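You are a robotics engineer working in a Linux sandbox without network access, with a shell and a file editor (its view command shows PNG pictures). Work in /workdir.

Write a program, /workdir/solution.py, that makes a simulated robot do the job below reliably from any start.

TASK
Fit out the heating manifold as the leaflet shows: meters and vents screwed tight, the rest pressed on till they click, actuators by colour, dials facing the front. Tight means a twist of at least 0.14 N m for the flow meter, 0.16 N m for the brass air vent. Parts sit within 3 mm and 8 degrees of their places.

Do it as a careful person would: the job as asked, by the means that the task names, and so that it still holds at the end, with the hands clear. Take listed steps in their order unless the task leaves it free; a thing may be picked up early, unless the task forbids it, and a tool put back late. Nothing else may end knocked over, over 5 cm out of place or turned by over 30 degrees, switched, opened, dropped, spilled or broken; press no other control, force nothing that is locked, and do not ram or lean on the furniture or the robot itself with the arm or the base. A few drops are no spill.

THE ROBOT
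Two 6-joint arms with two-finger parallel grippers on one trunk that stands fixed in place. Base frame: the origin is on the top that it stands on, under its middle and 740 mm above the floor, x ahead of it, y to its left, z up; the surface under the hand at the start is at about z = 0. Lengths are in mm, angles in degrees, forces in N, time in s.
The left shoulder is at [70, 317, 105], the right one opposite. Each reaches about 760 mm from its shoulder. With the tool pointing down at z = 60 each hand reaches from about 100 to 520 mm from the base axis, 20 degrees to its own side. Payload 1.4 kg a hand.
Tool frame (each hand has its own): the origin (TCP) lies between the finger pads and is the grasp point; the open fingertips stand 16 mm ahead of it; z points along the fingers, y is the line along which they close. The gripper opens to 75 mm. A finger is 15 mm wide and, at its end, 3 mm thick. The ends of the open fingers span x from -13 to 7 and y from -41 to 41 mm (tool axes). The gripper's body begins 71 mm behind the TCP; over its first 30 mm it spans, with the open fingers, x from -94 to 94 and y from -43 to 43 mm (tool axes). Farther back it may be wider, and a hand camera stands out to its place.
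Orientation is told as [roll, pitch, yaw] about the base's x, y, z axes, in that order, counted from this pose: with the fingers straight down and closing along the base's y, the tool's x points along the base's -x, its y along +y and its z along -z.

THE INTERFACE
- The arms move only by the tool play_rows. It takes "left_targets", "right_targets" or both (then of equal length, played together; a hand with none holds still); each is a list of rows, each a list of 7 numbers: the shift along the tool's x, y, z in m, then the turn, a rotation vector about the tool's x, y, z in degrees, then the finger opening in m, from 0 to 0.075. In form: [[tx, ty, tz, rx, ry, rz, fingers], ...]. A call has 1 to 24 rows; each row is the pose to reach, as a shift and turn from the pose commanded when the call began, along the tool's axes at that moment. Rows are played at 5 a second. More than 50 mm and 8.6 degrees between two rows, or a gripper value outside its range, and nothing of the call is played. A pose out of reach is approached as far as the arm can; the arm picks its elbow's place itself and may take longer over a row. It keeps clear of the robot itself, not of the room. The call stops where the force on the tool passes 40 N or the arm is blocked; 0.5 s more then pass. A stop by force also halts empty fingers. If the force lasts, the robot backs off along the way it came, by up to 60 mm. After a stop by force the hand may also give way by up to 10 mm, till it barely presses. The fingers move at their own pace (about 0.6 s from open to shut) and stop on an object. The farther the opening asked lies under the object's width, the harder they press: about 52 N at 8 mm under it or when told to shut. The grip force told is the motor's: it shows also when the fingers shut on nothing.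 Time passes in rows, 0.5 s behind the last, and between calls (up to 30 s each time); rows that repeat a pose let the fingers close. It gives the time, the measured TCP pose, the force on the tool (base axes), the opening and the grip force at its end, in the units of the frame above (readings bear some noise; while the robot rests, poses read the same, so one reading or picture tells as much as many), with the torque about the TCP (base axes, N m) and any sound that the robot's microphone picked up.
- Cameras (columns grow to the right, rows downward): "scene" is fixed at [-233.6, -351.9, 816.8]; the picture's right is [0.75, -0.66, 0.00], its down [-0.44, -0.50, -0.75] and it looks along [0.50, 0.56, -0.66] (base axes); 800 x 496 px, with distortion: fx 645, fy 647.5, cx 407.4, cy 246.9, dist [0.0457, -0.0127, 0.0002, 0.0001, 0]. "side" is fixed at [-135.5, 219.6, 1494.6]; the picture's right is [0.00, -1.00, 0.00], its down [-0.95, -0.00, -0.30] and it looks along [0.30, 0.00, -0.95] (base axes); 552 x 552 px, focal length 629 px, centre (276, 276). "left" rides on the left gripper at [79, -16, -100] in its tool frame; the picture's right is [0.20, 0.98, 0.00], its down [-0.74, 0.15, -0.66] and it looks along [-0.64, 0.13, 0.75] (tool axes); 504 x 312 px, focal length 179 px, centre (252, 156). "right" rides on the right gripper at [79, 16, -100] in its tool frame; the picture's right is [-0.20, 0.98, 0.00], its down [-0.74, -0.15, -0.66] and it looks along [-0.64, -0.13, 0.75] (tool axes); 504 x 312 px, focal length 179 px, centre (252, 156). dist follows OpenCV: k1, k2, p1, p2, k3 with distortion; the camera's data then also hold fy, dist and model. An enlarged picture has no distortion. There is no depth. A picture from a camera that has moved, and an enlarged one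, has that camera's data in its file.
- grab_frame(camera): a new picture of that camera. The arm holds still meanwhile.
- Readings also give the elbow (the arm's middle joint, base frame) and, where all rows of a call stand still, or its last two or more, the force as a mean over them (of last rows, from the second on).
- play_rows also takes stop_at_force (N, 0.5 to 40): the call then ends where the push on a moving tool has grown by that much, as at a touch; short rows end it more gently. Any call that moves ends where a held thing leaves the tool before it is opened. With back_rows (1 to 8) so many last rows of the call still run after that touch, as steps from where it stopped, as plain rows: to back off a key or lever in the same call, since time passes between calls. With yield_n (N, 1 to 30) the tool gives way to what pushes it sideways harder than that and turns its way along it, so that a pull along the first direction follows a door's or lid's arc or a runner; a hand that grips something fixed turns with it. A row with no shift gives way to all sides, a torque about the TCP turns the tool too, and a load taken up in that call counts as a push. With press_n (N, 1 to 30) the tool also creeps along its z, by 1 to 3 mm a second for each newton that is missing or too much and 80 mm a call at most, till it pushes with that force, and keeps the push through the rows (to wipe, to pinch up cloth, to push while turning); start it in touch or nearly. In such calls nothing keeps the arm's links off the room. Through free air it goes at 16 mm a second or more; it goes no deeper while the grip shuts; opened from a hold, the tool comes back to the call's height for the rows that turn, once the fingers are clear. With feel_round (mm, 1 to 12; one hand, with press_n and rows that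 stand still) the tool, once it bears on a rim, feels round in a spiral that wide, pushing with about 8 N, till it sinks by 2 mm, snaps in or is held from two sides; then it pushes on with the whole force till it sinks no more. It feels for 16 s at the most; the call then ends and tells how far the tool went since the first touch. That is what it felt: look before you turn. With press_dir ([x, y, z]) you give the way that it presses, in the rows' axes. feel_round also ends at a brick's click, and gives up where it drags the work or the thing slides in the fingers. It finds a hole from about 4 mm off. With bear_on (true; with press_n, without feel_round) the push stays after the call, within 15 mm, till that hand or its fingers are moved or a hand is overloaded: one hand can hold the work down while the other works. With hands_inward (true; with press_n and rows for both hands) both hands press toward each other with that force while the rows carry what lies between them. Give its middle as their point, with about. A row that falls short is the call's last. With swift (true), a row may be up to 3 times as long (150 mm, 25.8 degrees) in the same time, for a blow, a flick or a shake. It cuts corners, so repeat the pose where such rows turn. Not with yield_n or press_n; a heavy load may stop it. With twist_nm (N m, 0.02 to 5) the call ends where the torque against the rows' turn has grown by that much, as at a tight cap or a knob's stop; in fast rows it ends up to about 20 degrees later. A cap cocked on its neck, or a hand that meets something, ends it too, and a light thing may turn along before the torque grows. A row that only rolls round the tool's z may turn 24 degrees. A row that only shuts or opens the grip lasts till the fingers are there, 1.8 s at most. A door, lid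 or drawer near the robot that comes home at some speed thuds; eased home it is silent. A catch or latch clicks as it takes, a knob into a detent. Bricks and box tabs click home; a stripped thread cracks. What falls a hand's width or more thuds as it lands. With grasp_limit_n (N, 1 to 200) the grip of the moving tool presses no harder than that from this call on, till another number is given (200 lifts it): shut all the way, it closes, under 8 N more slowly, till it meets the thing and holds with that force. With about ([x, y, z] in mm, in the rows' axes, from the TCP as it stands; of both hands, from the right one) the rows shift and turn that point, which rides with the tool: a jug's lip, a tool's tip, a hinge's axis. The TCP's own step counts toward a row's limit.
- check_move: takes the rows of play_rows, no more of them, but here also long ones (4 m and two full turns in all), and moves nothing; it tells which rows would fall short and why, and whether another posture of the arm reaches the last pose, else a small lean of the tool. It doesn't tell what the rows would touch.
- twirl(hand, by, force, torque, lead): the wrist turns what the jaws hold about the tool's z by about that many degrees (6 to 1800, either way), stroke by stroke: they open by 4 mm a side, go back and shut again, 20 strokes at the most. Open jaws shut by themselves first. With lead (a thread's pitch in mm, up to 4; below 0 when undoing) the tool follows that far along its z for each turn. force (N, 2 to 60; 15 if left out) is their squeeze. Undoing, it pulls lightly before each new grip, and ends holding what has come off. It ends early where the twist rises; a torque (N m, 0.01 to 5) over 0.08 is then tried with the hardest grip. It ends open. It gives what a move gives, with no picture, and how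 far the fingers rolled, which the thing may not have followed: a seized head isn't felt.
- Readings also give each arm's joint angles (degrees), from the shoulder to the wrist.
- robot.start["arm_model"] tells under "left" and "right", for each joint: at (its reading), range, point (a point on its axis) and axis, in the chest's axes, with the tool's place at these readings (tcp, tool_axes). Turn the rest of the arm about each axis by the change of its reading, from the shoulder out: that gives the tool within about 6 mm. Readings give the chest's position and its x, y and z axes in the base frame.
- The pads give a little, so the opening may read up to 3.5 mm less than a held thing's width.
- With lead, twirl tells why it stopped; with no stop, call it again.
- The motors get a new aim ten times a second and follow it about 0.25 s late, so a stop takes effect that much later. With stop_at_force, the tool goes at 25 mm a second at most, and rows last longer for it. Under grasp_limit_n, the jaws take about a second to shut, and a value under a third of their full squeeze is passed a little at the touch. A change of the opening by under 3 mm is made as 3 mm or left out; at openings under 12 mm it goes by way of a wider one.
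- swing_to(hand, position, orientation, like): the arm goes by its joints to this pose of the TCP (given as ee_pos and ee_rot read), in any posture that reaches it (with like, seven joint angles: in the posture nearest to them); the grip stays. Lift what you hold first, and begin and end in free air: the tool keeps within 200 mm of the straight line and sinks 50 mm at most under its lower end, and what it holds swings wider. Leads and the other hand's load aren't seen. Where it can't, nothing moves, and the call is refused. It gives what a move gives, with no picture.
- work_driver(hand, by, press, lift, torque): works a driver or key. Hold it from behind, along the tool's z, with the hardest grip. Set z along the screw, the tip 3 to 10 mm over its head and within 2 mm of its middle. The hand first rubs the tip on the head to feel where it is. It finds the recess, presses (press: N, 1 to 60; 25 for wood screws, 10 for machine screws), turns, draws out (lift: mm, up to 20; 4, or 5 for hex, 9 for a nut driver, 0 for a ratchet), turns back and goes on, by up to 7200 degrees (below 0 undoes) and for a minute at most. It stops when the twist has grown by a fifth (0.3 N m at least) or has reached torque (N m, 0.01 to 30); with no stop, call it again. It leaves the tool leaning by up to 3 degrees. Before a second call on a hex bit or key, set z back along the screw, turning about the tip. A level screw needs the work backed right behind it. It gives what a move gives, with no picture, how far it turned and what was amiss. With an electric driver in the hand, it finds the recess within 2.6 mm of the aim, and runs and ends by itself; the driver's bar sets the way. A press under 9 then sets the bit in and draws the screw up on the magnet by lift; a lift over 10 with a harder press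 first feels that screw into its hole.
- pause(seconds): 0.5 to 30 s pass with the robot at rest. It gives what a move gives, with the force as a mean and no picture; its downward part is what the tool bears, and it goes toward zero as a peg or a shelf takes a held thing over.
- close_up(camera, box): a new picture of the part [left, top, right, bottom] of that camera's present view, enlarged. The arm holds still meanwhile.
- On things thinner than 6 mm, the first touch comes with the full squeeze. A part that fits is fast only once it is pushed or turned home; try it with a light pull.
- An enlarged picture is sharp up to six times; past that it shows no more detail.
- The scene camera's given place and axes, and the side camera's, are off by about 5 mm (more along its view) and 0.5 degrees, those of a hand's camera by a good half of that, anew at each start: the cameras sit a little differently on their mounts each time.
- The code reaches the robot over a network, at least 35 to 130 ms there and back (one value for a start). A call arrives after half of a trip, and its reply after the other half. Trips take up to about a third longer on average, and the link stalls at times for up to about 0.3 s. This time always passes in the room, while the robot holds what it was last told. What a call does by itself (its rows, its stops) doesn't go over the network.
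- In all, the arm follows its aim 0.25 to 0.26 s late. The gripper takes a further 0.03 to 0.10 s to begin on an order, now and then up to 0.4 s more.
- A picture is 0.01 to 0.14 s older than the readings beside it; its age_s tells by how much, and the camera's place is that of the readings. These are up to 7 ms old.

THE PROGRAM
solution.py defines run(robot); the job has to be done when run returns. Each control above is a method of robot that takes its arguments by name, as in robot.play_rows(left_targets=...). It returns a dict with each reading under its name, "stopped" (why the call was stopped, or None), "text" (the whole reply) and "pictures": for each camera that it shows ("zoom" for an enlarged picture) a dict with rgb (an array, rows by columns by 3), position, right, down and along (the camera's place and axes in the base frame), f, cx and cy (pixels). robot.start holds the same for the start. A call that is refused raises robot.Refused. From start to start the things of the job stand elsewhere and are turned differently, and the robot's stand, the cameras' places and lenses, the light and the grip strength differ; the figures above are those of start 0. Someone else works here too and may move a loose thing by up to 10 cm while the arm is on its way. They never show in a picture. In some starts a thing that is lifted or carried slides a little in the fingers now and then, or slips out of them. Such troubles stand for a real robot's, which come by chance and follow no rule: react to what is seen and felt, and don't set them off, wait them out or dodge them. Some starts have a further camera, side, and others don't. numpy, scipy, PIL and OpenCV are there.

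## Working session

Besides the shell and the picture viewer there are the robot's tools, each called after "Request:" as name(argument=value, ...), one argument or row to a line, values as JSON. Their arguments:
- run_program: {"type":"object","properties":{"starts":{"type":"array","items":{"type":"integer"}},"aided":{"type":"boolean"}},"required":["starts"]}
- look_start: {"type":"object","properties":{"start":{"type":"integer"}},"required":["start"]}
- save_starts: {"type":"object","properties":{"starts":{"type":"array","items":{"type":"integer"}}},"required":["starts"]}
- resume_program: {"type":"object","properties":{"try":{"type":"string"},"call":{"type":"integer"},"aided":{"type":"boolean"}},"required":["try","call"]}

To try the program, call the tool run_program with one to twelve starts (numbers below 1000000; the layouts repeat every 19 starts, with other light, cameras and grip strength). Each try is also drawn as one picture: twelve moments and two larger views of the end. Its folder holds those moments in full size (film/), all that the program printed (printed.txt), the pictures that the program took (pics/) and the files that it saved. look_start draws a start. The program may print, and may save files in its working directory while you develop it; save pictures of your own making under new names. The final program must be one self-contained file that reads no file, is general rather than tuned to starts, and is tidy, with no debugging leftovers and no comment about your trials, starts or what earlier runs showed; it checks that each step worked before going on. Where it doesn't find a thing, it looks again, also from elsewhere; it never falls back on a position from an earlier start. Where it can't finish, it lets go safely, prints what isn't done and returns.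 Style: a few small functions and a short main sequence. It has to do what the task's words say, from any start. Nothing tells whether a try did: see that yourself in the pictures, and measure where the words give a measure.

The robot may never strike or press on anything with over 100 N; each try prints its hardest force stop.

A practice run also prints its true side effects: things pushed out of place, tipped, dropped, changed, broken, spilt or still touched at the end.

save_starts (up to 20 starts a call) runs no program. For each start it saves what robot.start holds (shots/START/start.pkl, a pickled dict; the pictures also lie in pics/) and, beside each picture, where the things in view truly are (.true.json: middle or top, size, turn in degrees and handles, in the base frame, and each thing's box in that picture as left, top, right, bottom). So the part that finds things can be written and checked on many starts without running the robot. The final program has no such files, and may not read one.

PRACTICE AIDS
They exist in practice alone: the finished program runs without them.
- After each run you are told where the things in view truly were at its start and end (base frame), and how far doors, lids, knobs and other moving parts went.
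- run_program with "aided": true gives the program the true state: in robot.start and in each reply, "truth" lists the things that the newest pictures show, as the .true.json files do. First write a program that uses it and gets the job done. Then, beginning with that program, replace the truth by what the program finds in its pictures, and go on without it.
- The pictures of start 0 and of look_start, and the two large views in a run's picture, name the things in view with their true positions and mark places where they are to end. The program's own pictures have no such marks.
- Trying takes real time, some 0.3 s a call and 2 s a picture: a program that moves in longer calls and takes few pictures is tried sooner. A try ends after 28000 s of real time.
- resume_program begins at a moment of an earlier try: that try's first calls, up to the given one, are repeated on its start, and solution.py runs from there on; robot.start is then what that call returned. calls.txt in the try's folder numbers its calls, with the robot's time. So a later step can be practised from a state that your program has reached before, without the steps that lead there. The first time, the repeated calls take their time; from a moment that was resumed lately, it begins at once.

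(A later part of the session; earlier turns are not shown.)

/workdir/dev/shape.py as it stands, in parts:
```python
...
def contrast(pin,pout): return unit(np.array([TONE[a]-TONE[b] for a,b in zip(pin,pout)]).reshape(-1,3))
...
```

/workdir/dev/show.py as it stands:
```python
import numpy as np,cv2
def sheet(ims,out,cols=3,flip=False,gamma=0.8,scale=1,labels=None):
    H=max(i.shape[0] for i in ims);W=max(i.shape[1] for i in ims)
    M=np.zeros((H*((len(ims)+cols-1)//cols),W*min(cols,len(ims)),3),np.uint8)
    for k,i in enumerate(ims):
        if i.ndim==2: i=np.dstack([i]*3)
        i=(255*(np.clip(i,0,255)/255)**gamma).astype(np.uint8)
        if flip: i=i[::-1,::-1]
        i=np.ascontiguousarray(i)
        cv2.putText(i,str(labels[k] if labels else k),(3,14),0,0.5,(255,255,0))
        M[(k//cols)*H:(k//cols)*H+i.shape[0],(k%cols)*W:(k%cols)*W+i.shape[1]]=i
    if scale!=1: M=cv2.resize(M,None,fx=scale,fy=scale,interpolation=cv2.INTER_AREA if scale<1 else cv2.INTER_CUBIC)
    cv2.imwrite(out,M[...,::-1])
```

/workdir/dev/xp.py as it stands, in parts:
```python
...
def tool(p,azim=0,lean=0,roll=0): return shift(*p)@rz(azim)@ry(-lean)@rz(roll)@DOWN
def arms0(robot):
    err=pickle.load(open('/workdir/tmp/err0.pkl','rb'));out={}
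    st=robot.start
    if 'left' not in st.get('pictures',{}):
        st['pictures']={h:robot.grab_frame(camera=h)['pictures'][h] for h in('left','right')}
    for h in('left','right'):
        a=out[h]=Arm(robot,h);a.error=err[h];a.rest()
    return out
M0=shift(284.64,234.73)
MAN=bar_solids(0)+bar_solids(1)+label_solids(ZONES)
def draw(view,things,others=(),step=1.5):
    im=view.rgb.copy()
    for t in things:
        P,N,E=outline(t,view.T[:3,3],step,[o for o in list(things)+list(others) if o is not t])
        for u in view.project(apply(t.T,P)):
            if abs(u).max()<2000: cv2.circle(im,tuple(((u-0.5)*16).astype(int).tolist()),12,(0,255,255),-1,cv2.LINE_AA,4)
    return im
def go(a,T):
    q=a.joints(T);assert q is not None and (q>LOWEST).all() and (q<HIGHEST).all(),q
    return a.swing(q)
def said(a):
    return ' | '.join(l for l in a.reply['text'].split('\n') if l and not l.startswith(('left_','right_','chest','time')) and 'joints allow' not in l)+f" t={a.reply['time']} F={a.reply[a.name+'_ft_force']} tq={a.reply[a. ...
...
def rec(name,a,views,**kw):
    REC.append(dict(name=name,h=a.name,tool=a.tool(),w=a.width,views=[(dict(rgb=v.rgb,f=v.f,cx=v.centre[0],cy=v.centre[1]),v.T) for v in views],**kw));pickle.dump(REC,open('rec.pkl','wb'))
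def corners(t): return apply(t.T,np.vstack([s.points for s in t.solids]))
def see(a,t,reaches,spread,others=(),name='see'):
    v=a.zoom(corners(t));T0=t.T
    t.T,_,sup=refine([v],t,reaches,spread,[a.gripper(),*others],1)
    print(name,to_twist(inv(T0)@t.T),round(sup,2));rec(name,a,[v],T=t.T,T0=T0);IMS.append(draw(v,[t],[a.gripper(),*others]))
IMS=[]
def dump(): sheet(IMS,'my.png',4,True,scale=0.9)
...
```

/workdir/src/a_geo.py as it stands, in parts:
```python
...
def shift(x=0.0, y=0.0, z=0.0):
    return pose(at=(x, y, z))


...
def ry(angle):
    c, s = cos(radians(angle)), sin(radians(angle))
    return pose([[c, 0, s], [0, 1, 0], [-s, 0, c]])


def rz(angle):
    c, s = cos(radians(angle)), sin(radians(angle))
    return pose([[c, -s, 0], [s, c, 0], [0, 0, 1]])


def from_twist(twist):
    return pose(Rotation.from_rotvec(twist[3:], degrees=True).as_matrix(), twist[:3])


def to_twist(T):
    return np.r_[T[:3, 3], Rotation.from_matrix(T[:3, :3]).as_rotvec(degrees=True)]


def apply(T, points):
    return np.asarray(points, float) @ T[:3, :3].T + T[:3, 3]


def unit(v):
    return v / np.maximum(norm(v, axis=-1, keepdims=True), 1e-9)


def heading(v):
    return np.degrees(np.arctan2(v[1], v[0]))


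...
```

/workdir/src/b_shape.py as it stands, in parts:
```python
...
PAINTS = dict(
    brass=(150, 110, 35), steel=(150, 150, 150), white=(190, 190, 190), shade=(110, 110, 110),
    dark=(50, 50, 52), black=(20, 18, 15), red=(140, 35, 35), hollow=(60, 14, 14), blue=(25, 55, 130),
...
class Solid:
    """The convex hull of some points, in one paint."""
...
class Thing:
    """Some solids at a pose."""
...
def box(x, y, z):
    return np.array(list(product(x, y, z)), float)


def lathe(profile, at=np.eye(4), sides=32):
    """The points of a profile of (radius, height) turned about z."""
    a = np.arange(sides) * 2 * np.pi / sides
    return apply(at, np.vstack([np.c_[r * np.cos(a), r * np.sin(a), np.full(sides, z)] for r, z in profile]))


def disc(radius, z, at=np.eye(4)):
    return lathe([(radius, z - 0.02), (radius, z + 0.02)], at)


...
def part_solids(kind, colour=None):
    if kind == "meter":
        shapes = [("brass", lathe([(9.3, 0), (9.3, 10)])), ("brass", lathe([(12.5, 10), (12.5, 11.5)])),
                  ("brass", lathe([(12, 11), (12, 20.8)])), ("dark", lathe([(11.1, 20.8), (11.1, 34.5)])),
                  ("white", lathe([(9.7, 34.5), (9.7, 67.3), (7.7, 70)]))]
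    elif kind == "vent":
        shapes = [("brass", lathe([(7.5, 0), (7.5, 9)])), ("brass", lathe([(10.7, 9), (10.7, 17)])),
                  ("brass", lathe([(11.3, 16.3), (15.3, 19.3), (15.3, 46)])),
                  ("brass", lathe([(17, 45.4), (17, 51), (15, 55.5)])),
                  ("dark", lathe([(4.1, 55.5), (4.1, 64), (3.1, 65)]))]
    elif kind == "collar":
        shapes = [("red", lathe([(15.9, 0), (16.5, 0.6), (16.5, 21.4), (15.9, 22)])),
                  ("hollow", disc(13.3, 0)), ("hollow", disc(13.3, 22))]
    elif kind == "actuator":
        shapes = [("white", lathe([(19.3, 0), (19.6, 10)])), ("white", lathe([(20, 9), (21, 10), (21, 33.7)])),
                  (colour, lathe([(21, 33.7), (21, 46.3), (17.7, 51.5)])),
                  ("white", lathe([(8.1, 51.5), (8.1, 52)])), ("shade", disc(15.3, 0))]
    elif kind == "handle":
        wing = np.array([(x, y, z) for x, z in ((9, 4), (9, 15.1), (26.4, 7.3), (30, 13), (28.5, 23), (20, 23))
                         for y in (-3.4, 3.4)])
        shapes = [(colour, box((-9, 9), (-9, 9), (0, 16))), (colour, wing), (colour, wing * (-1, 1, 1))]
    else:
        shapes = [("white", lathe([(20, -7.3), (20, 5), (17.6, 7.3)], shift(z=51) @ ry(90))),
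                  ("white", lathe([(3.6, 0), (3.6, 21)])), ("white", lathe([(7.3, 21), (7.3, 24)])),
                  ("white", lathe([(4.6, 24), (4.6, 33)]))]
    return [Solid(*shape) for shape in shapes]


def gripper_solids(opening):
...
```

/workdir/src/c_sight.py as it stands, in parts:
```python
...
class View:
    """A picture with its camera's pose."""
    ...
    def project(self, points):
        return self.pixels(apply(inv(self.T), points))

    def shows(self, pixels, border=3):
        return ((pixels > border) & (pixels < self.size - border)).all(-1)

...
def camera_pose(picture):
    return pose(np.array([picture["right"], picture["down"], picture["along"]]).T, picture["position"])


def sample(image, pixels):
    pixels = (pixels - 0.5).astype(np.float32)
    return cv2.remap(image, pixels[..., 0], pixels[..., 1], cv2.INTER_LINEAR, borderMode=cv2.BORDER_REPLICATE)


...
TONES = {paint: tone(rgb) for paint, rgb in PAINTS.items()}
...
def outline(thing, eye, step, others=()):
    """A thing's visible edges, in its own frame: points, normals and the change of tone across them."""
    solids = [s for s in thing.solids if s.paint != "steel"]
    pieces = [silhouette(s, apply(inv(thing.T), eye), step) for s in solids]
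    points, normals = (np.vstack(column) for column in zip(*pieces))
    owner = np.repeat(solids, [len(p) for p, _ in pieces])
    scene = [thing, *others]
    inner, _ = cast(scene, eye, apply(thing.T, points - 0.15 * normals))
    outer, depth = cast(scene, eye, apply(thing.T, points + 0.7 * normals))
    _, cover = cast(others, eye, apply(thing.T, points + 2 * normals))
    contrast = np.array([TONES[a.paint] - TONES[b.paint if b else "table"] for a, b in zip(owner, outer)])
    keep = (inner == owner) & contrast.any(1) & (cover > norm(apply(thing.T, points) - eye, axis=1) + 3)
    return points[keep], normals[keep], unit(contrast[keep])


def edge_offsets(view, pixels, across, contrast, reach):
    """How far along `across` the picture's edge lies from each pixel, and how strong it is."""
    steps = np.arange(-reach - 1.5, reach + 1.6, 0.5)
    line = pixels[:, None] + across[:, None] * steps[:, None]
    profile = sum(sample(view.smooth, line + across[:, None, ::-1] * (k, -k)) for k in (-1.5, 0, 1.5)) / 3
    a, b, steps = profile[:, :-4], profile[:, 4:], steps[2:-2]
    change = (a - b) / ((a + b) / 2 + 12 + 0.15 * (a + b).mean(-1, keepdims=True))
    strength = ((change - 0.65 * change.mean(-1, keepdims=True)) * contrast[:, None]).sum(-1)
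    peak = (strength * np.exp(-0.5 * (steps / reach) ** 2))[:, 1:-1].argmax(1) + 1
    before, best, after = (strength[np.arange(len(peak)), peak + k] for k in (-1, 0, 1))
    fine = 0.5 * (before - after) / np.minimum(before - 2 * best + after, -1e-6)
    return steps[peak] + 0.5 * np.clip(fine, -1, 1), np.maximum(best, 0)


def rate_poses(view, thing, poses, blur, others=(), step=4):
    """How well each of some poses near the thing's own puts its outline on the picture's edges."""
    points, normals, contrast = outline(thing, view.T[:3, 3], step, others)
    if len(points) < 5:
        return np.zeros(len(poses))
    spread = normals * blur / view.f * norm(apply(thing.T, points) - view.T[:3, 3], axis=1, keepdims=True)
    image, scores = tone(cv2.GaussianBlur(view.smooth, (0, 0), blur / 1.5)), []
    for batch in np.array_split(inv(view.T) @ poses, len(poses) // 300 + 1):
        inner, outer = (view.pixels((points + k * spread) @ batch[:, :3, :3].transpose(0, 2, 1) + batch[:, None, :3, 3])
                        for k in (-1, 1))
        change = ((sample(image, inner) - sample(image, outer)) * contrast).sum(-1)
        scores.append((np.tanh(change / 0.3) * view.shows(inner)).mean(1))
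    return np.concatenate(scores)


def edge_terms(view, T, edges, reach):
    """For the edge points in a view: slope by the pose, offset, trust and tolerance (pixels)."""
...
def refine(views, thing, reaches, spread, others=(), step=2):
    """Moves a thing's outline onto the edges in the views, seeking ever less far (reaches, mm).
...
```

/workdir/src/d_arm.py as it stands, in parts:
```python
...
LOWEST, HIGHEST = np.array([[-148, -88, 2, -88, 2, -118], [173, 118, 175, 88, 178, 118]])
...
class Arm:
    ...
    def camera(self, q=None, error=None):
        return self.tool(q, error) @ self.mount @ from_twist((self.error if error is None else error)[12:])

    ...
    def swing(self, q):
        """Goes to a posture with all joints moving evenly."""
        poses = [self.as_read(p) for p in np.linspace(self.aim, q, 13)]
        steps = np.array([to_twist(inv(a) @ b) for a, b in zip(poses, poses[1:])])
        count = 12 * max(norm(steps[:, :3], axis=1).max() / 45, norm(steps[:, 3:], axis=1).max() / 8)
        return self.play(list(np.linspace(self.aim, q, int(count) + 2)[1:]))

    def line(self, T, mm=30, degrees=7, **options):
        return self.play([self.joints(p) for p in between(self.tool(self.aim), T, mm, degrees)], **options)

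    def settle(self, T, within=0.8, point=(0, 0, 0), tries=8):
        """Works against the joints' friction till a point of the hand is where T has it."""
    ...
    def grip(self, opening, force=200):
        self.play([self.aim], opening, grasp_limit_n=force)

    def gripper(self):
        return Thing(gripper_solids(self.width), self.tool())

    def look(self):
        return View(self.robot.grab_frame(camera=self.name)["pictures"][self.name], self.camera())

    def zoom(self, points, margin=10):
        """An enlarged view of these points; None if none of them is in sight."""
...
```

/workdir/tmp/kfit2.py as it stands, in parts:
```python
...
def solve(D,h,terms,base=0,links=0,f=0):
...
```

Request:
run_program(
  starts=[0],
)

```text
start 0: the program crashed; ended at 22 s after 20 calls; force stops 0; side effects: mani dial0 is still touched; picture: runs/016_start0/film.png
truly, at the start (base frame, mm): flow meter middle [274.0, -5.0, 53.0], turned -79.0 degrees; flow meter middle [287.0, -70.0, 53.0], turned -79.0 degrees; flow meter middle [299.0, -134.0, 53.0], turned -79.0 degrees; flow meter middle [336.0, 7.0, 53.0], turned -79.0 degrees; red locking collar middle [272.0, 581.0, 11.0], turned 39.0 degrees; red locking collar middle [69.0, 483.0, 11.0], turned -146.0 degrees; red locking collar middle [278.0, 741.0, 11.0], turned 90.0 degrees; red locking collar middle [521.0, 413.0, 11.0], turned 2.0 degrees; brass air vent middle [349.0, -57.0, 52.0], turned -79.0 degrees; brass air vent middle [362.0, -122.0, 52.0], turned -79.0 degrees; green actuator middle [354.0, 503.0, 26.0], turned -101.0 degrees; yellow actuator middle [382.0, 718.0, 21.0], turned 117.0 degrees; purple actuator middle [436.0, 539.0, 26.0], turned -75.0 degrees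; orange actuator middle [365.0, 592.0, 26.0], turned -108.0 degrees; red valve handle middle [143.0, 505.0, 9.0], turned -176.0 degrees; blue valve handle middle [621.0, 540.0, 9.0], turned 140.0 degrees
truly, at the end (base frame, mm): flow meter middle [274.0, -5.0, 53.0], turned -79.0 degrees; flow meter middle [287.0, -70.0, 53.0], turned -79.0 degrees; flow meter middle [299.0, -134.0, 53.0], turned -79.0 degrees; flow meter middle [336.0, 7.0, 53.0], turned -79.0 degrees; red locking collar middle [272.0, 581.0, 11.0], turned 39.0 degrees; red locking collar middle [69.0, 483.0, 11.0], turned -146.0 degrees; red locking collar middle [278.0, 741.0, 11.0], turned 90.0 degrees; red locking collar middle [521.0, 413.0, 11.0], turned 2.0 degrees; brass air vent middle [349.0, -57.0, 52.0], turned -79.0 degrees; brass air vent middle [362.0, -122.0, 52.0], turned -79.0 degrees; green actuator middle [354.0, 503.0, 26.0], turned -101.0 degrees; yellow actuator middle [382.0, 718.0, 21.0], turned 117.0 degrees; purple actuator middle [436.0, 539.0, 26.0], turned -75.0 degrees; orange actuator middle [365.0, 592.0, 26.0], turned -108.0 degrees; red valve handle middle [143.0, 505.0, 9.0], turned -176.0 degrees; blue valve handle middle [621.0, 540.0, 9.0], turned 140.0 degrees
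dial [-6.   2.7 -0.8  3.5 -0.1 -0. ] 0.63
[[  0.    1.    0.3 147.8]
 [  0.   -0.3   1.  -28.6]
 [  1.    0.   -0.    1.3]
 [  0.    0.    0.    1. ]]
 t=12.6 F=[-0.2, -2.0, 1.3] tq=[0.07, -0.06, -0.01] w=38.4 g=51.7
held [ 0.2 -0.2  2.  -2.   0.7 -0.1] 0.31
held [-0.2 -1.4  1.5 -0.  -0.9  0.2] 0.31
Traceback (most recent call last):
  File "solution.py", line 20, in run
    b=A['left'];go(b,tool([200,540,260],55,30));go(b,tool([240,330,260],0,30));go(b,tool([215,190,250],-95,60))
                                                                               ~~^^^^^^^^^^^^^^^^^^^^^^^^^^^^^^
  File "/workdir/dev/xp.py", line 26, in go
    q=a.joints(T);assert q is not None and (q>LOWEST).all() and (q<HIGHEST).all(),q
                         ^^^^^^^^^^^^^^^^^^^^^^^^^^^^^^^^^^^^^^^^^^^^^^^^^^^^^^^^
AssertionError: [  -3.1  -11.    96.8  114.5   32.7 -108.4]
```

```bash
cd /workdir; d=$(ls -d runs/* | tail -n 1); cp $d/my.png tmp/a.png
```

```text
(no output)
```

View /workdir/tmp/a.png

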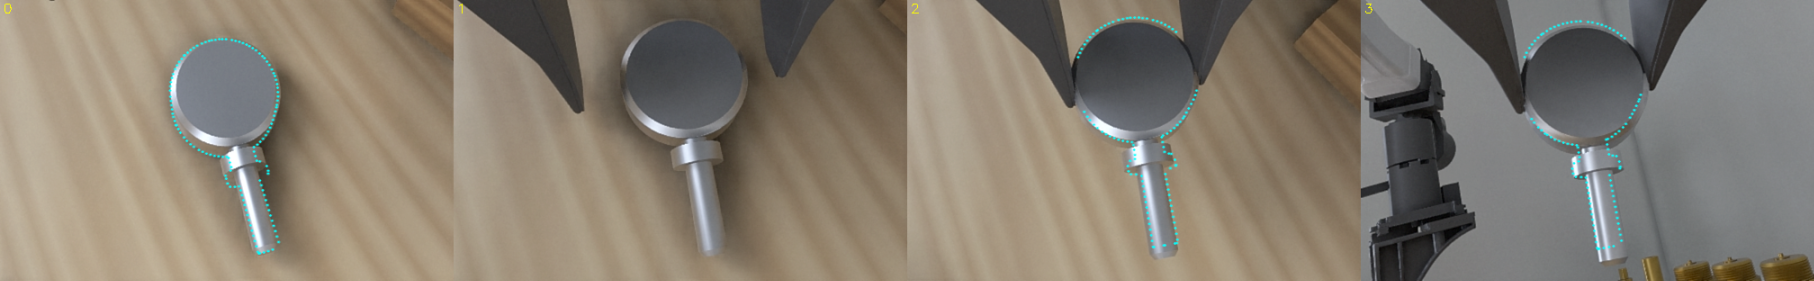

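```bash
cd /workdir; python - <<'E'
s=open('src/c_sight.py').read()
s=s.replace('''    contrast = np.array([TONES[a.paint] - TONES[b.paint if b else "table"] for a, b in zip(owner, outer)])
    keep = (inner == owner) & contrast.any(1) & (cover > norm(apply(thing.T, points) - eye, axis=1) + 3)
    return points[keep], normals[keep], unit(contrast[keep])
''','''    contrast = np.array([TONES[a.paint] - TONES[b.paint if b else "table"] for a, b in zip(owner, outer)])
    mirrors = np.array([solid.paint == "mirror" for solid in owner])
    keep = (inner == owner) & (contrast.any(1) | mirrors) & (cover > norm(apply(thing.T, points) - eye, axis=1) + 3)
    return points[keep], normals[keep], (unit(contrast) * ~mirrors[:, None])[keep]


def along_contrast(change, contrast):
    """How much of a change of tone is the expected one; where none is expected, any change counts."""
    return np.where(contrast.any(-1), (change * contrast).sum(-1), norm(change, axis=-1))
''')
s=s.replace("strength = ((change - 0.65 * change.mean(-1, keepdims=True)) * contrast[:, None]).sum(-1)","strength = along_contrast(change - 0.65 * change.mean(-1, keepdims=True), contrast[:, None])")
s=s.replace("change = ((sample(image, inner) - sample(image, outer)) * contrast).sum(-1)","change = along_contrast(sample(image, inner) - sample(image, outer), contrast)")
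open('src/c_sight.py','w').write(s)
s=open('src/b_shape.py').read()
s=s.replace('white=(190, 190, 190),','mirror=(150, 150, 150), white=(190, 190, 190),')
i=s.index('        shapes = [("white", lathe([(20, -7.3)');j=s.index('    return [Solid(*shape)')
s=s[:i]+'''        back = shift(z=51) @ ry(90)
        shapes = [("mirror", points) for points in (
            lathe([(20, -7.3), (20, 5)], back), disc(20, 5, back), disc(17.6, 7.3, back),
            lathe([(2.8, 0), (3.6, 0.8), (3.6, 24)]), lathe([(7, 24), (7, 28)]), lathe([(4, 28), (4, 32)]))]
'''+s[j:]
open('src/b_shape.py','w').write(s)
E
cat > dev/mfit.py <<'E'
"""dev: fit shape parameters and poses to recorded views"""
from xp import *
def mfit(build,par,free,obs,reaches,spread=(3,3,3,3,3,3),prior=1.0):
    """obs: list of dict(views,T,others)"""
    nf=len(free)
    for reach in reaches:
        base=build(par);alt=[build({**par,k:par[k]+0.05}) for k in free];blocks=[]
        for oi,o in enumerate(obs):
            t=Thing(base,o['T']);eye=o['views'][0].T[:3,3];P,N,E=outline(t,eye,0.7,o['others']);e=apply(inv(t.T),eye)
            # owner + support displacement
            own=np.array([np.abs((P@s.planes[:,:3].T+s.planes[:,3]).max(1)) for s in base]).argmin(0)
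            dP=np.zeros((len(P),nf))
            for si,s in enumerate(base):
                k=np.nonzero(own==si)[0]
                if not len(k): continue
                A,B=s.points[s.edge_ends[0]],s.points[s.edge_ends[1]];d=B-A
                w=np.clip(((P[k,None]-A)*d).sum(-1)/(d*d).sum(-1),0,1);j=norm(A+w[...,None]*d-P[k,None],axis=-1).argmin(1);w=w[np.arange(len(k)),j][:,None]
                for f,al in enumerate(alt):
                    D=(al[si].points-s.points)/0.05;dP[k,f]=((D[s.edge_ends[0][j]]*(1-w)+D[s.edge_ends[1][j]]*w)*N[k]).sum(1)
            for v in o['views']:
                seen=v.shows(v.project(apply(t.T,P)));tm=edge_terms(v,t.T,(P,N,E),reach)
                if len(tm)!=seen.sum(): continue
                gain=norm(tm[:,:3],axis=1,keepdims=True)
                blocks.append((np.r_[np.arange(nf),nf+6*oi+np.arange(6)],np.c_[dP[seen]*gain,tm[:,:6]],tm[:,6],tm[:,7],tm[:,8]))
        x=np.zeros(nf+6*len(obs))
        for pw in(.3,1,1,1,1):
            A=np.diag(np.r_[np.full(nf,prior),np.concatenate([1/np.square(o.get('spread',spread)) for o in obs])]);b=np.zeros(len(x))
            for idx,J,off,tr,tol in blocks:
                w=0.1*tr/tol**2/(1+((off-J@x[idx])/tol)**2)**pw;A[np.ix_(idx,idx)]+=J.T@(J*w[:,None]);b[idx]+=J.T@(w*off)
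            x=np.linalg.solve(A,b)
        for f,k in enumerate(free): par[k]+=x[f]
        for oi,o in enumerate(obs): o['T']=o['T']@from_twist(x[nf+6*oi:][:6])
    print({k:round(float(v),2) for k,v in par.items()},np.median(np.concatenate([abs(b[2]) for b in blocks])))
    return par
def load(run,names=None):
    out=[]
    for r in pickle.load(open(f'/workdir/runs/{run}/rec.pkl','rb')):
        if names and r['name'] not in names: continue
        r['views']=[View(p,T) for p,T in r['views']];r['others']=[Thing(gripper_solids(r['w']),r['tool'])];out.append(r)
    return out
E
cat > tmp/fd.py <<'E'
import sys; sys.path[:0]=['dev','tmp','src']
from mfit import *
obs=load('016_start0')
for g in pickle.load(open('tmp/g4.pkl','rb')):
    if g['name']=='dial': obs.append(dict(views=[View(p,g['T']) for p in g['pics']],T=shift(404.6,-235.5,7.3)@rz(178.3)@ry(90)@rz(180)@shift(z=-51),others=[]))
def build(p):
    g=type('P',(),p);back=shift(z=51)@ry(90);S=shift(g.off)
    return [Solid('mirror',x) for x in(lathe([(20,-7.3),(20,g.x1)],back),disc(20,g.x1,back),disc(g.r2,g.x2,back),lathe([(g.sr-g.ch,g.z0),(g.sr,g.z0+g.ch),(g.sr,g.f0)],S),lathe([(g.fr,g.f0),(g.fr,g.f1)],S),lathe([(g.nr,g.f1),(g.nr,32)],S))]
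par=dict(x1=5,r2=17.6,x2=7.3,sr=3.6,ch=.8,z0=0,f0=24,f1=28,fr=7,nr=4,off=0)
mfit(build,par,[],obs,[3,3,2,2,1.5,1])
mfit(build,par,[k for k in par if k not in('ch','z0')],obs,[1.5,1.5,1,1,.7,.7,.5,.5])
sheet([draw(o['views'][0],[Thing(build(par),o['T'])],o['others'])[:,100:400] for o in obs[:5]],'tmp/a.png',3,True,scale=2)
for o in obs[:3]: print(to_twist(inv(o['tool'])@o['T']))
E
timeout 100 python tmp/fd.py
```

```text
{'x1': 5.0, 'r2': 17.6, 'x2': 7.3, 'sr': 3.6, 'ch': 0.8, 'z0': 0.0, 'f0': 24.0, 'f1': 28.0, 'fr': 7.0, 'nr': 4.0, 'off': 0.0} 0.9107954401421785
{'x1': 3.91, 'r2': 18.08, 'x2': 6.47, 'sr': 3.42, 'ch': 0.8, 'z0': 0.0, 'f0': 24.45, 'f1': 28.97, 'fr': 7.15, 'nr': 3.11, 'off': 0.19} 0.42314788487272836
[  58.1   -8.    95.  -124.6    2.4  128. ]
[  47.9    0.9   30.2 -142.4   -7.3  108. ]
[  50.2    2.9   25.1  138.7    2.3 -110.4]
```

View /workdir/tmp/a.png

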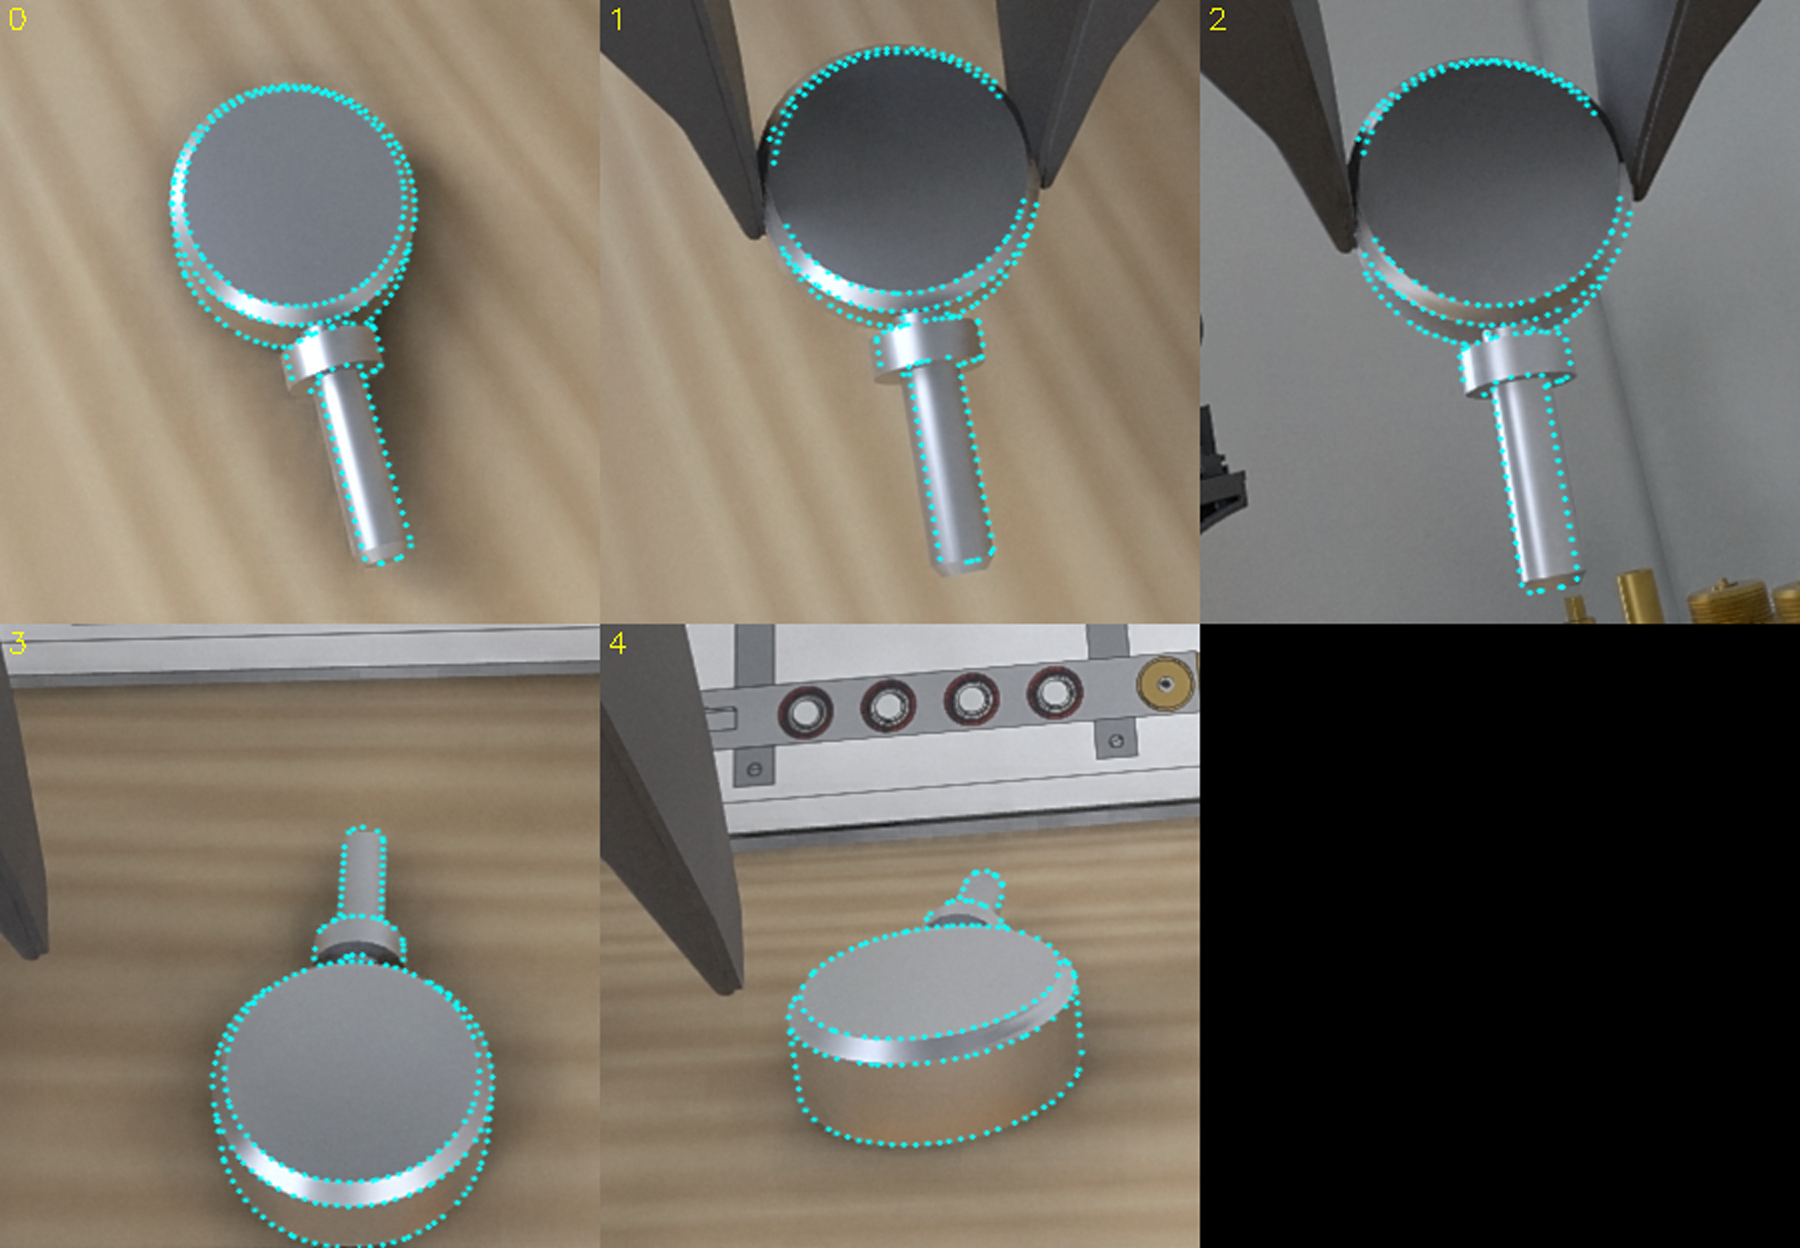

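```bash
cd /workdir; python - <<'E'
s=open('src/b_shape.py').read()
i=s.index('            lathe([(20, -7.3), (20, 5)], back)');j=s.index('    return [Solid(*shape)')
s=s[:i]+'''            lathe([(20, -7.3), (20, 4.5)], back), disc(20, 4.5, back), disc(18, 7, back),
            lathe([(2.9, 0), (3.9, 1.5), (3.9, 24.3)]), lathe([(7.2, 24.3), (7.2, 29)]), lathe([(3.5, 29), (3.5, 32)]))]
'''+s[j:]
open('src/b_shape.py','w').write(s)
E
cat > solution.py <<'E'
import sys;sys.path.insert(0,'/workdir/dev')
from xp import *
def run(robot):
    A=arms0(robot);a=A['right'];man=Thing(MAN,M0);b=A['left']
    try:
        go(a,tool([350,-280,230],0,30));go(a,tool([230,-100,200],50,30));go(a,tool([157,31,100],70,0))
        d=Thing(part_solids('dial'))
        lie=lambda x,y,yaw:shift(x,y,7.3)@rz(yaw)@ry(90)@rz(180)@shift(z=-51)
        d.T=lie(157,31,70);v=a.look()
        P=np.array([lie(157+x,31+y,70+w) for x in range(-20,21,2) for y in range(-20,21,2) for w in range(-20,21,4)])
        d.T=P[rate_poses(v,d,P,2).argmax()]
        see(a,d,[4,3,2,1,0.7],[2,4,4,5,.3,.3],name='dial');print(d.T)
        c=apply(d.T,(0,0,51));az=heading(d.T[:3,2])
        T=tool([c[0],c[1],0],az,-15)@shift(z=0);T=shift(z=19)@shift(*(-rz(az)[:3,0]*-1))@T
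        go(a,shift(z=40)@T);a.line(shift(z=12)@T,opening=62);a.settle(shift(z=12)@T,1.5);a.line(T,6);a.settle(T,1)
        see(a,d,[2,1,0.7],[1,2,2,3,.3,.3],name='open')
        a.grip(0);G=inv(a.tool())@d.T;print(said(a))
        a.line(shift(z=60)@T,15);d.T=a.tool()@G;see(a,d,[2,1,0.7],[.7,2,2,3,.4,.4],name='held');G=inv(a.tool())@d.T
        go(a,tool([200,80,240],70,75));go(a,tool([250,250,220],70,75))
        slot=shift(0,136.8,108.8)
        T=M0@slot@rz(70+180)@inv(G)
        a.line(shift(z=10)@T)
        vs=[a.zoom(apply(man.T@slot,box((-50,50),(-70,70),(-20,20))),0),a.look()];T0=man.T;d.T=a.tool()@G
        man.T,_,sup=refine(vs,man,[8,5,3,2,1,0.7],[6,6,6,.4,.4,.4],[a.gripper(),d],2);print('man',apply(man.T,slot[:3,3])-apply(T0,slot[:3,3]),sup)
        IMS.append(draw(vs[0],[man],[a.gripper(),d],2));rec('man',a,vs,T=man.T)
        see(a,d,[2,1,0.7],[.7,1,1,2,.4,.4],[man],'hover');G=inv(a.tool())@d.T
        S=man.T@slot@rz(250);T=S@inv(G);rel=lambda:to_twist(inv(S)@a.tool()@G)
        go(b,tool([200,540,260],55,30));go(b,tool([230,500,190],-60,45))
        a.settle(shift(z=3)@T,0.7,G[:3,3]);print(rel());IMS.append(b.zoom(apply(S,box((-20,20),(-20,20),(-10,70)))).rgb)
        for k in range(11):
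            a.line(shift(z=-3)@a.tool(a.aim));print(said(a),rel())
            if k in(3,10): IMS.append(b.zoom(apply(S,box((-20,20),(-20,20),(-10,70)))).rgb)
        pickle.dump((G,S),open('/workdir/tmp/G.pkl','wb'))
    finally: dump()
E
```

```text
(no output)
```

Request:
run_program(
  starts=[0],
)

```text
start 0: the program crashed; ended at 25 s after 26 calls; force stops 0; side effects: mani dial0 is still touched; picture: runs/017_start0/film.png
truly, at the start (base frame, mm): flow meter middle [274.0, -5.0, 53.0], turned -79.0 degrees; flow meter middle [287.0, -70.0, 53.0], turned -79.0 degrees; flow meter middle [299.0, -134.0, 53.0], turned -79.0 degrees; flow meter middle [336.0, 7.0, 53.0], turned -79.0 degrees; red locking collar middle [272.0, 581.0, 11.0], turned 39.0 degrees; red locking collar middle [69.0, 483.0, 11.0], turned -146.0 degrees; red locking collar middle [278.0, 741.0, 11.0], turned 90.0 degrees; red locking collar middle [521.0, 413.0, 11.0], turned 2.0 degrees; brass air vent middle [349.0, -57.0, 52.0], turned -79.0 degrees; brass air vent middle [362.0, -122.0, 52.0], turned -79.0 degrees; green actuator middle [354.0, 503.0, 26.0], turned -101.0 degrees; yellow actuator middle [382.0, 718.0, 21.0], turned 117.0 degrees; purple actuator middle [436.0, 539.0, 26.0], turned -75.0 degrees; orange actuator middle [365.0, 592.0, 26.0], turned -108.0 degrees; red valve handle middle [143.0, 505.0, 9.0], turned -176.0 degrees; blue valve handle middle [621.0, 540.0, 9.0], turned 140.0 degrees
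truly, at the end (base frame, mm): flow meter middle [274.0, -5.0, 53.0], turned -79.0 degrees; flow meter middle [287.0, -70.0, 53.0], turned -79.0 degrees; flow meter middle [299.0, -134.0, 53.0], turned -79.0 degrees; flow meter middle [336.0, 7.0, 53.0], turned -79.0 degrees; red locking collar middle [272.0, 581.0, 11.0], turned 39.0 degrees; red locking collar middle [69.0, 483.0, 11.0], turned -146.0 degrees; red locking collar middle [278.0, 741.0, 11.0], turned 90.0 degrees; red locking collar middle [521.0, 413.0, 11.0], turned 2.0 degrees; brass air vent middle [349.0, -57.0, 52.0], turned -79.0 degrees; brass air vent middle [362.0, -122.0, 52.0], turned -79.0 degrees; green actuator middle [354.0, 503.0, 26.0], turned -101.0 degrees; yellow actuator middle [382.0, 718.0, 21.0], turned 117.0 degrees; purple actuator middle [436.0, 539.0, 26.0], turned -75.0 degrees; orange actuator middle [365.0, 592.0, 26.0], turned -108.0 degrees; red valve handle middle [143.0, 505.0, 9.0], turned -176.0 degrees; blue valve handle middle [621.0, 540.0, 9.0], turned 140.0 degrees
dial [-1.5  0.6 -0.3 -1.2 -0.1 -0. ] 0.75
[[  0.    1.    0.3 147.5]
 [  0.   -0.3   1.  -28.4]
 [  1.    0.   -0.    5.8]
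 [  0.    0.    0.    1. ]]
open [ 0.6 -0.2 -0.4 -1.6 -0.1  0. ] 0.8
 t=14.9 F=[-0.7, -1.3, 0.4] tq=[0.0, 0.0, -0.04] w=38.5 g=52.5
held [ 0.2 -0.4  0.6  0.3 -0.1  0. ] 0.75
man [-1.8  1.1  3.3] 0.8958051420838972
hover [-0.1  0.2  0.2  0.1 -0.5  0. ] 0.67
Traceback (most recent call last):
  File "solution.py", line 28, in run
    go(b,tool([200,540,260],55,30));go(b,tool([230,500,190],-60,45))
                                    ~~^^^^^^^^^^^^^^^^^^^^^^^^^^^^^^
  File "/workdir/dev/xp.py", line 26, in go
    q=a.joints(T);assert q is not None and (q>LOWEST).all() and (q<HIGHEST).all(),q
                         ^^^^^^^^^^^^^^^^^^^^^^^^^^^^^^^^^^^^^^^^^^^^^^^^^^^^^^^^
AssertionError: [ -60.6   17.6   75.6  119.3   55.3 -131.3]
```

```bash
cd /workdir; d=$(ls -d runs/* | tail -n 1); cp $d/my.png tmp/a.png
```

```text
(no output)
```

View /workdir/tmp/a.png

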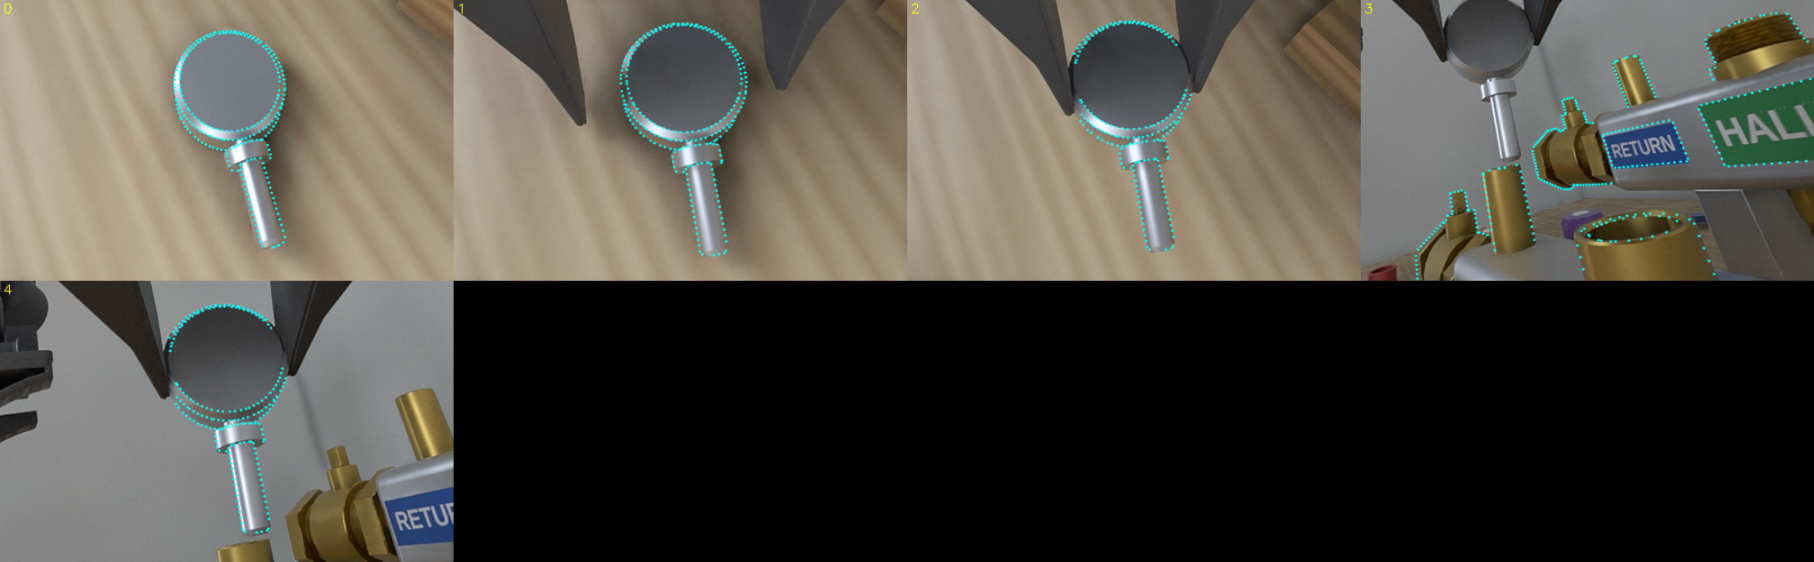

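```bash
cd /workdir; cat >> dev/xp.py <<'E'
def viewq(b,p,cond=lambda T,C:True,dist=(120,220),n=30000):
    rng=np.random.default_rng(0)
    for k in range(n):
        q=rng.uniform(LOWEST+5,HIGHEST-5);q[0]=rng.uniform(-90,90);T=b.tool(q)
        if T[2,3]<170 or T[2,2]>-0.2: continue
        C=b.camera(q);x=apply(inv(C),p)
        if C[2,3]>160 and dist[0]<x[2]<dist[1] and abs(x[0]/x[2])<0.8 and -0.75<x[1]/x[2]<-0.25 and cond(T,C): return q
E
python - <<'E'
s=open('/workdir/solution.py').read()
s=s.replace("go(b,tool([230,500,190],-60,45))","b.swing(viewq(b,S[:3,3]+[0,0,25],lambda T,C:T[1,3]>430 and C[1,3]>430,(100,300)))")
open('/workdir/solution.py','w').write(s)
E
```

```text
(no output)
```

Request:
run_program(
  starts=[0],
)

```text
start 0: the program crashed; ended at 25 s after 26 calls; force stops 0; side effects: mani dial0 is still touched; picture: runs/018_start0/film.png
truly, at the start (base frame, mm): flow meter middle [274.0, -5.0, 53.0], turned -79.0 degrees; flow meter middle [287.0, -70.0, 53.0], turned -79.0 degrees; flow meter middle [299.0, -134.0, 53.0], turned -79.0 degrees; flow meter middle [336.0, 7.0, 53.0], turned -79.0 degrees; red locking collar middle [272.0, 581.0, 11.0], turned 39.0 degrees; red locking collar middle [69.0, 483.0, 11.0], turned -146.0 degrees; red locking collar middle [278.0, 741.0, 11.0], turned 90.0 degrees; red locking collar middle [521.0, 413.0, 11.0], turned 2.0 degrees; brass air vent middle [349.0, -57.0, 52.0], turned -79.0 degrees; brass air vent middle [362.0, -122.0, 52.0], turned -79.0 degrees; green actuator middle [354.0, 503.0, 26.0], turned -101.0 degrees; yellow actuator middle [382.0, 718.0, 21.0], turned 117.0 degrees; purple actuator middle [436.0, 539.0, 26.0], turned -75.0 degrees; orange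 actuator middle [365.0, 592.0, 26.0], turned -108.0 degrees; red valve handle middle [143.0, 505.0, 9.0], turned -176.0 degrees; blue valve handle middle [621.0, 540.0, 9.0], turned 140.0 degrees
truly, at the end (base frame, mm): flow meter middle [274.0, -5.0, 53.0], turned -79.0 degrees; flow meter middle [287.0, -70.0, 53.0], turned -79.0 degrees; flow meter middle [299.0, -134.0, 53.0], turned -79.0 degrees; flow meter middle [336.0, 7.0, 53.0], turned -79.0 degrees; red locking collar middle [272.0, 581.0, 11.0], turned 39.0 degrees; red locking collar middle [69.0, 483.0, 11.0], turned -146.0 degrees; red locking collar middle [278.0, 741.0, 11.0], turned 90.0 degrees; red locking collar middle [521.0, 413.0, 11.0], turned 2.0 degrees; brass air vent middle [349.0, -57.0, 52.0], turned -79.0 degrees; brass air vent middle [362.0, -122.0, 52.0], turned -79.0 degrees; green actuator middle [354.0, 503.0, 26.0], turned -101.0 degrees; yellow actuator middle [382.0, 718.0, 21.0], turned 117.0 degrees; purple actuator middle [436.0, 539.0, 26.0], turned -75.0 degrees; orange actuator middle [365.0, 592.0, 26.0], turned -108.0 degrees; red valve handle middle [143.0, 505.0, 9.0], turned -176.0 degrees; blue valve handle middle [621.0, 540.0, 9.0], turned 140.0 degrees
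dial [-1.6  2.3  0.5  1.7 -0.1  0. ] 0.76
[[  0.    0.9   0.3 145.9]
 [  0.   -0.3   0.9 -29.2]
 [  1.   -0.   -0.    5.7]
 [  0.    0.    0.    1. ]]
open [ 1.1  0.8  0.8 -0.7 -0.1 -0. ] 0.81
 t=14.9 F=[-0.6, 0.5, -0.3] tq=[0.05, 0.0, 0.01] w=38.5 g=52.6
held [-0.1 -0.7 -0.3  0.7 -0.2 -0. ] 0.75
man [-1.9  1.   3.5] 0.9093369418132612
hover [-0.   0.  -0.  -0.  -0.1 -0. ] 0.75
Traceback (most recent call last):
  File "solution.py", line 28, in run
    go(b,tool([200,540,260],55,30));b.swing(viewq(b,S[:3,3]+[0,0,25],lambda T,C:T[1,3]>430 and C[1,3]>430,(100,300)))
                                    ~~~~~~~^^^^^^^^^^^^^^^^^^^^^^^^^^^^^^^^^^^^^^^^^^^^^^^^^^^^^^^^^^^^^^^^^^^^^^^^^^
  File "/workdir/src/d_arm.py", line 97, in swing
    poses = [self.as_read(p) for p in np.linspace(self.aim, q, 13)]
                                      ~~~~~~~~~~~^^^^^^^^^^^^^^^^^
TypeError: unsupported operand type(s) for -: 'NoneType' and 'float'
```

```bash
cd /workdir; d=$(ls -d runs/* | tail -n 1); cp $d/my.png tmp/a.png
```

```text
(no output)
```

View /workdir/tmp/a.png

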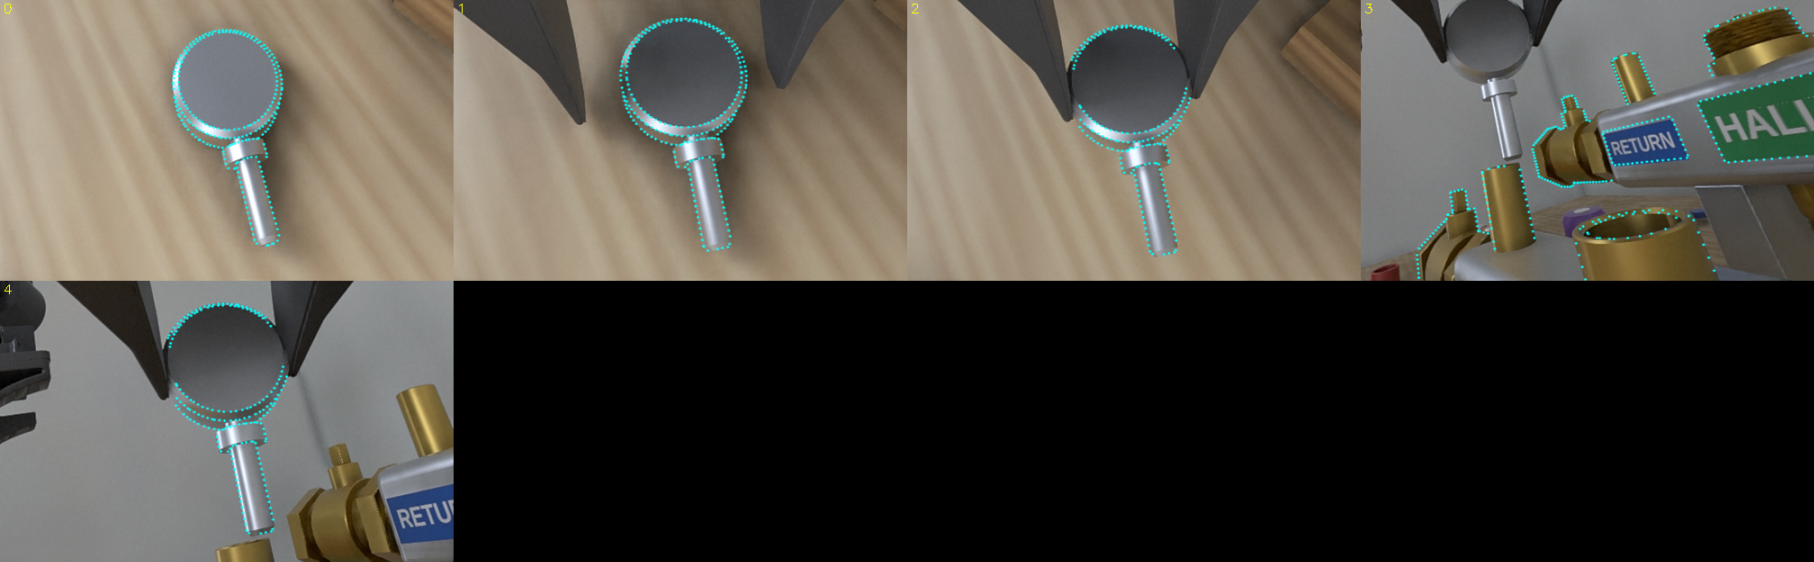

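```bash
cd /workdir; cat >> dev/xp.py <<'E'
def scene(robot,p,size=130):
    pic=pickle.load(open('/workdir/shots/0/start.pkl','rb'))['pictures']['scene'];v=View(pic,camera_pose(pic));u,w=v.project(p)
    im=robot.close_up(camera='scene',box=[int(u-size/2),int(w-size*.31),int(u+size/2),int(w+size*.31)])['pictures']['zoom']['rgb']
    IMS.append(cv2.resize(im,(504,312),interpolation=cv2.INTER_AREA)[::-1,::-1])
E
python - <<'E'
s=open('/workdir/solution.py').read()
s=s.replace(";b.swing(viewq(b,S[:3,3]+[0,0,25],lambda T,C:T[1,3]>430 and C[1,3]>430,(100,300)))",";IMS.clear()")
s=s.replace("IMS.append(b.zoom(apply(S,box((-20,20),(-20,20),(-10,70)))).rgb)","scene(robot,S[:3,3]+[0,0,20]);IMS.append(a.zoom(corners(d)).rgb)")
open('/workdir/solution.py','w').write(s)
E
```

```text
(no output)
```

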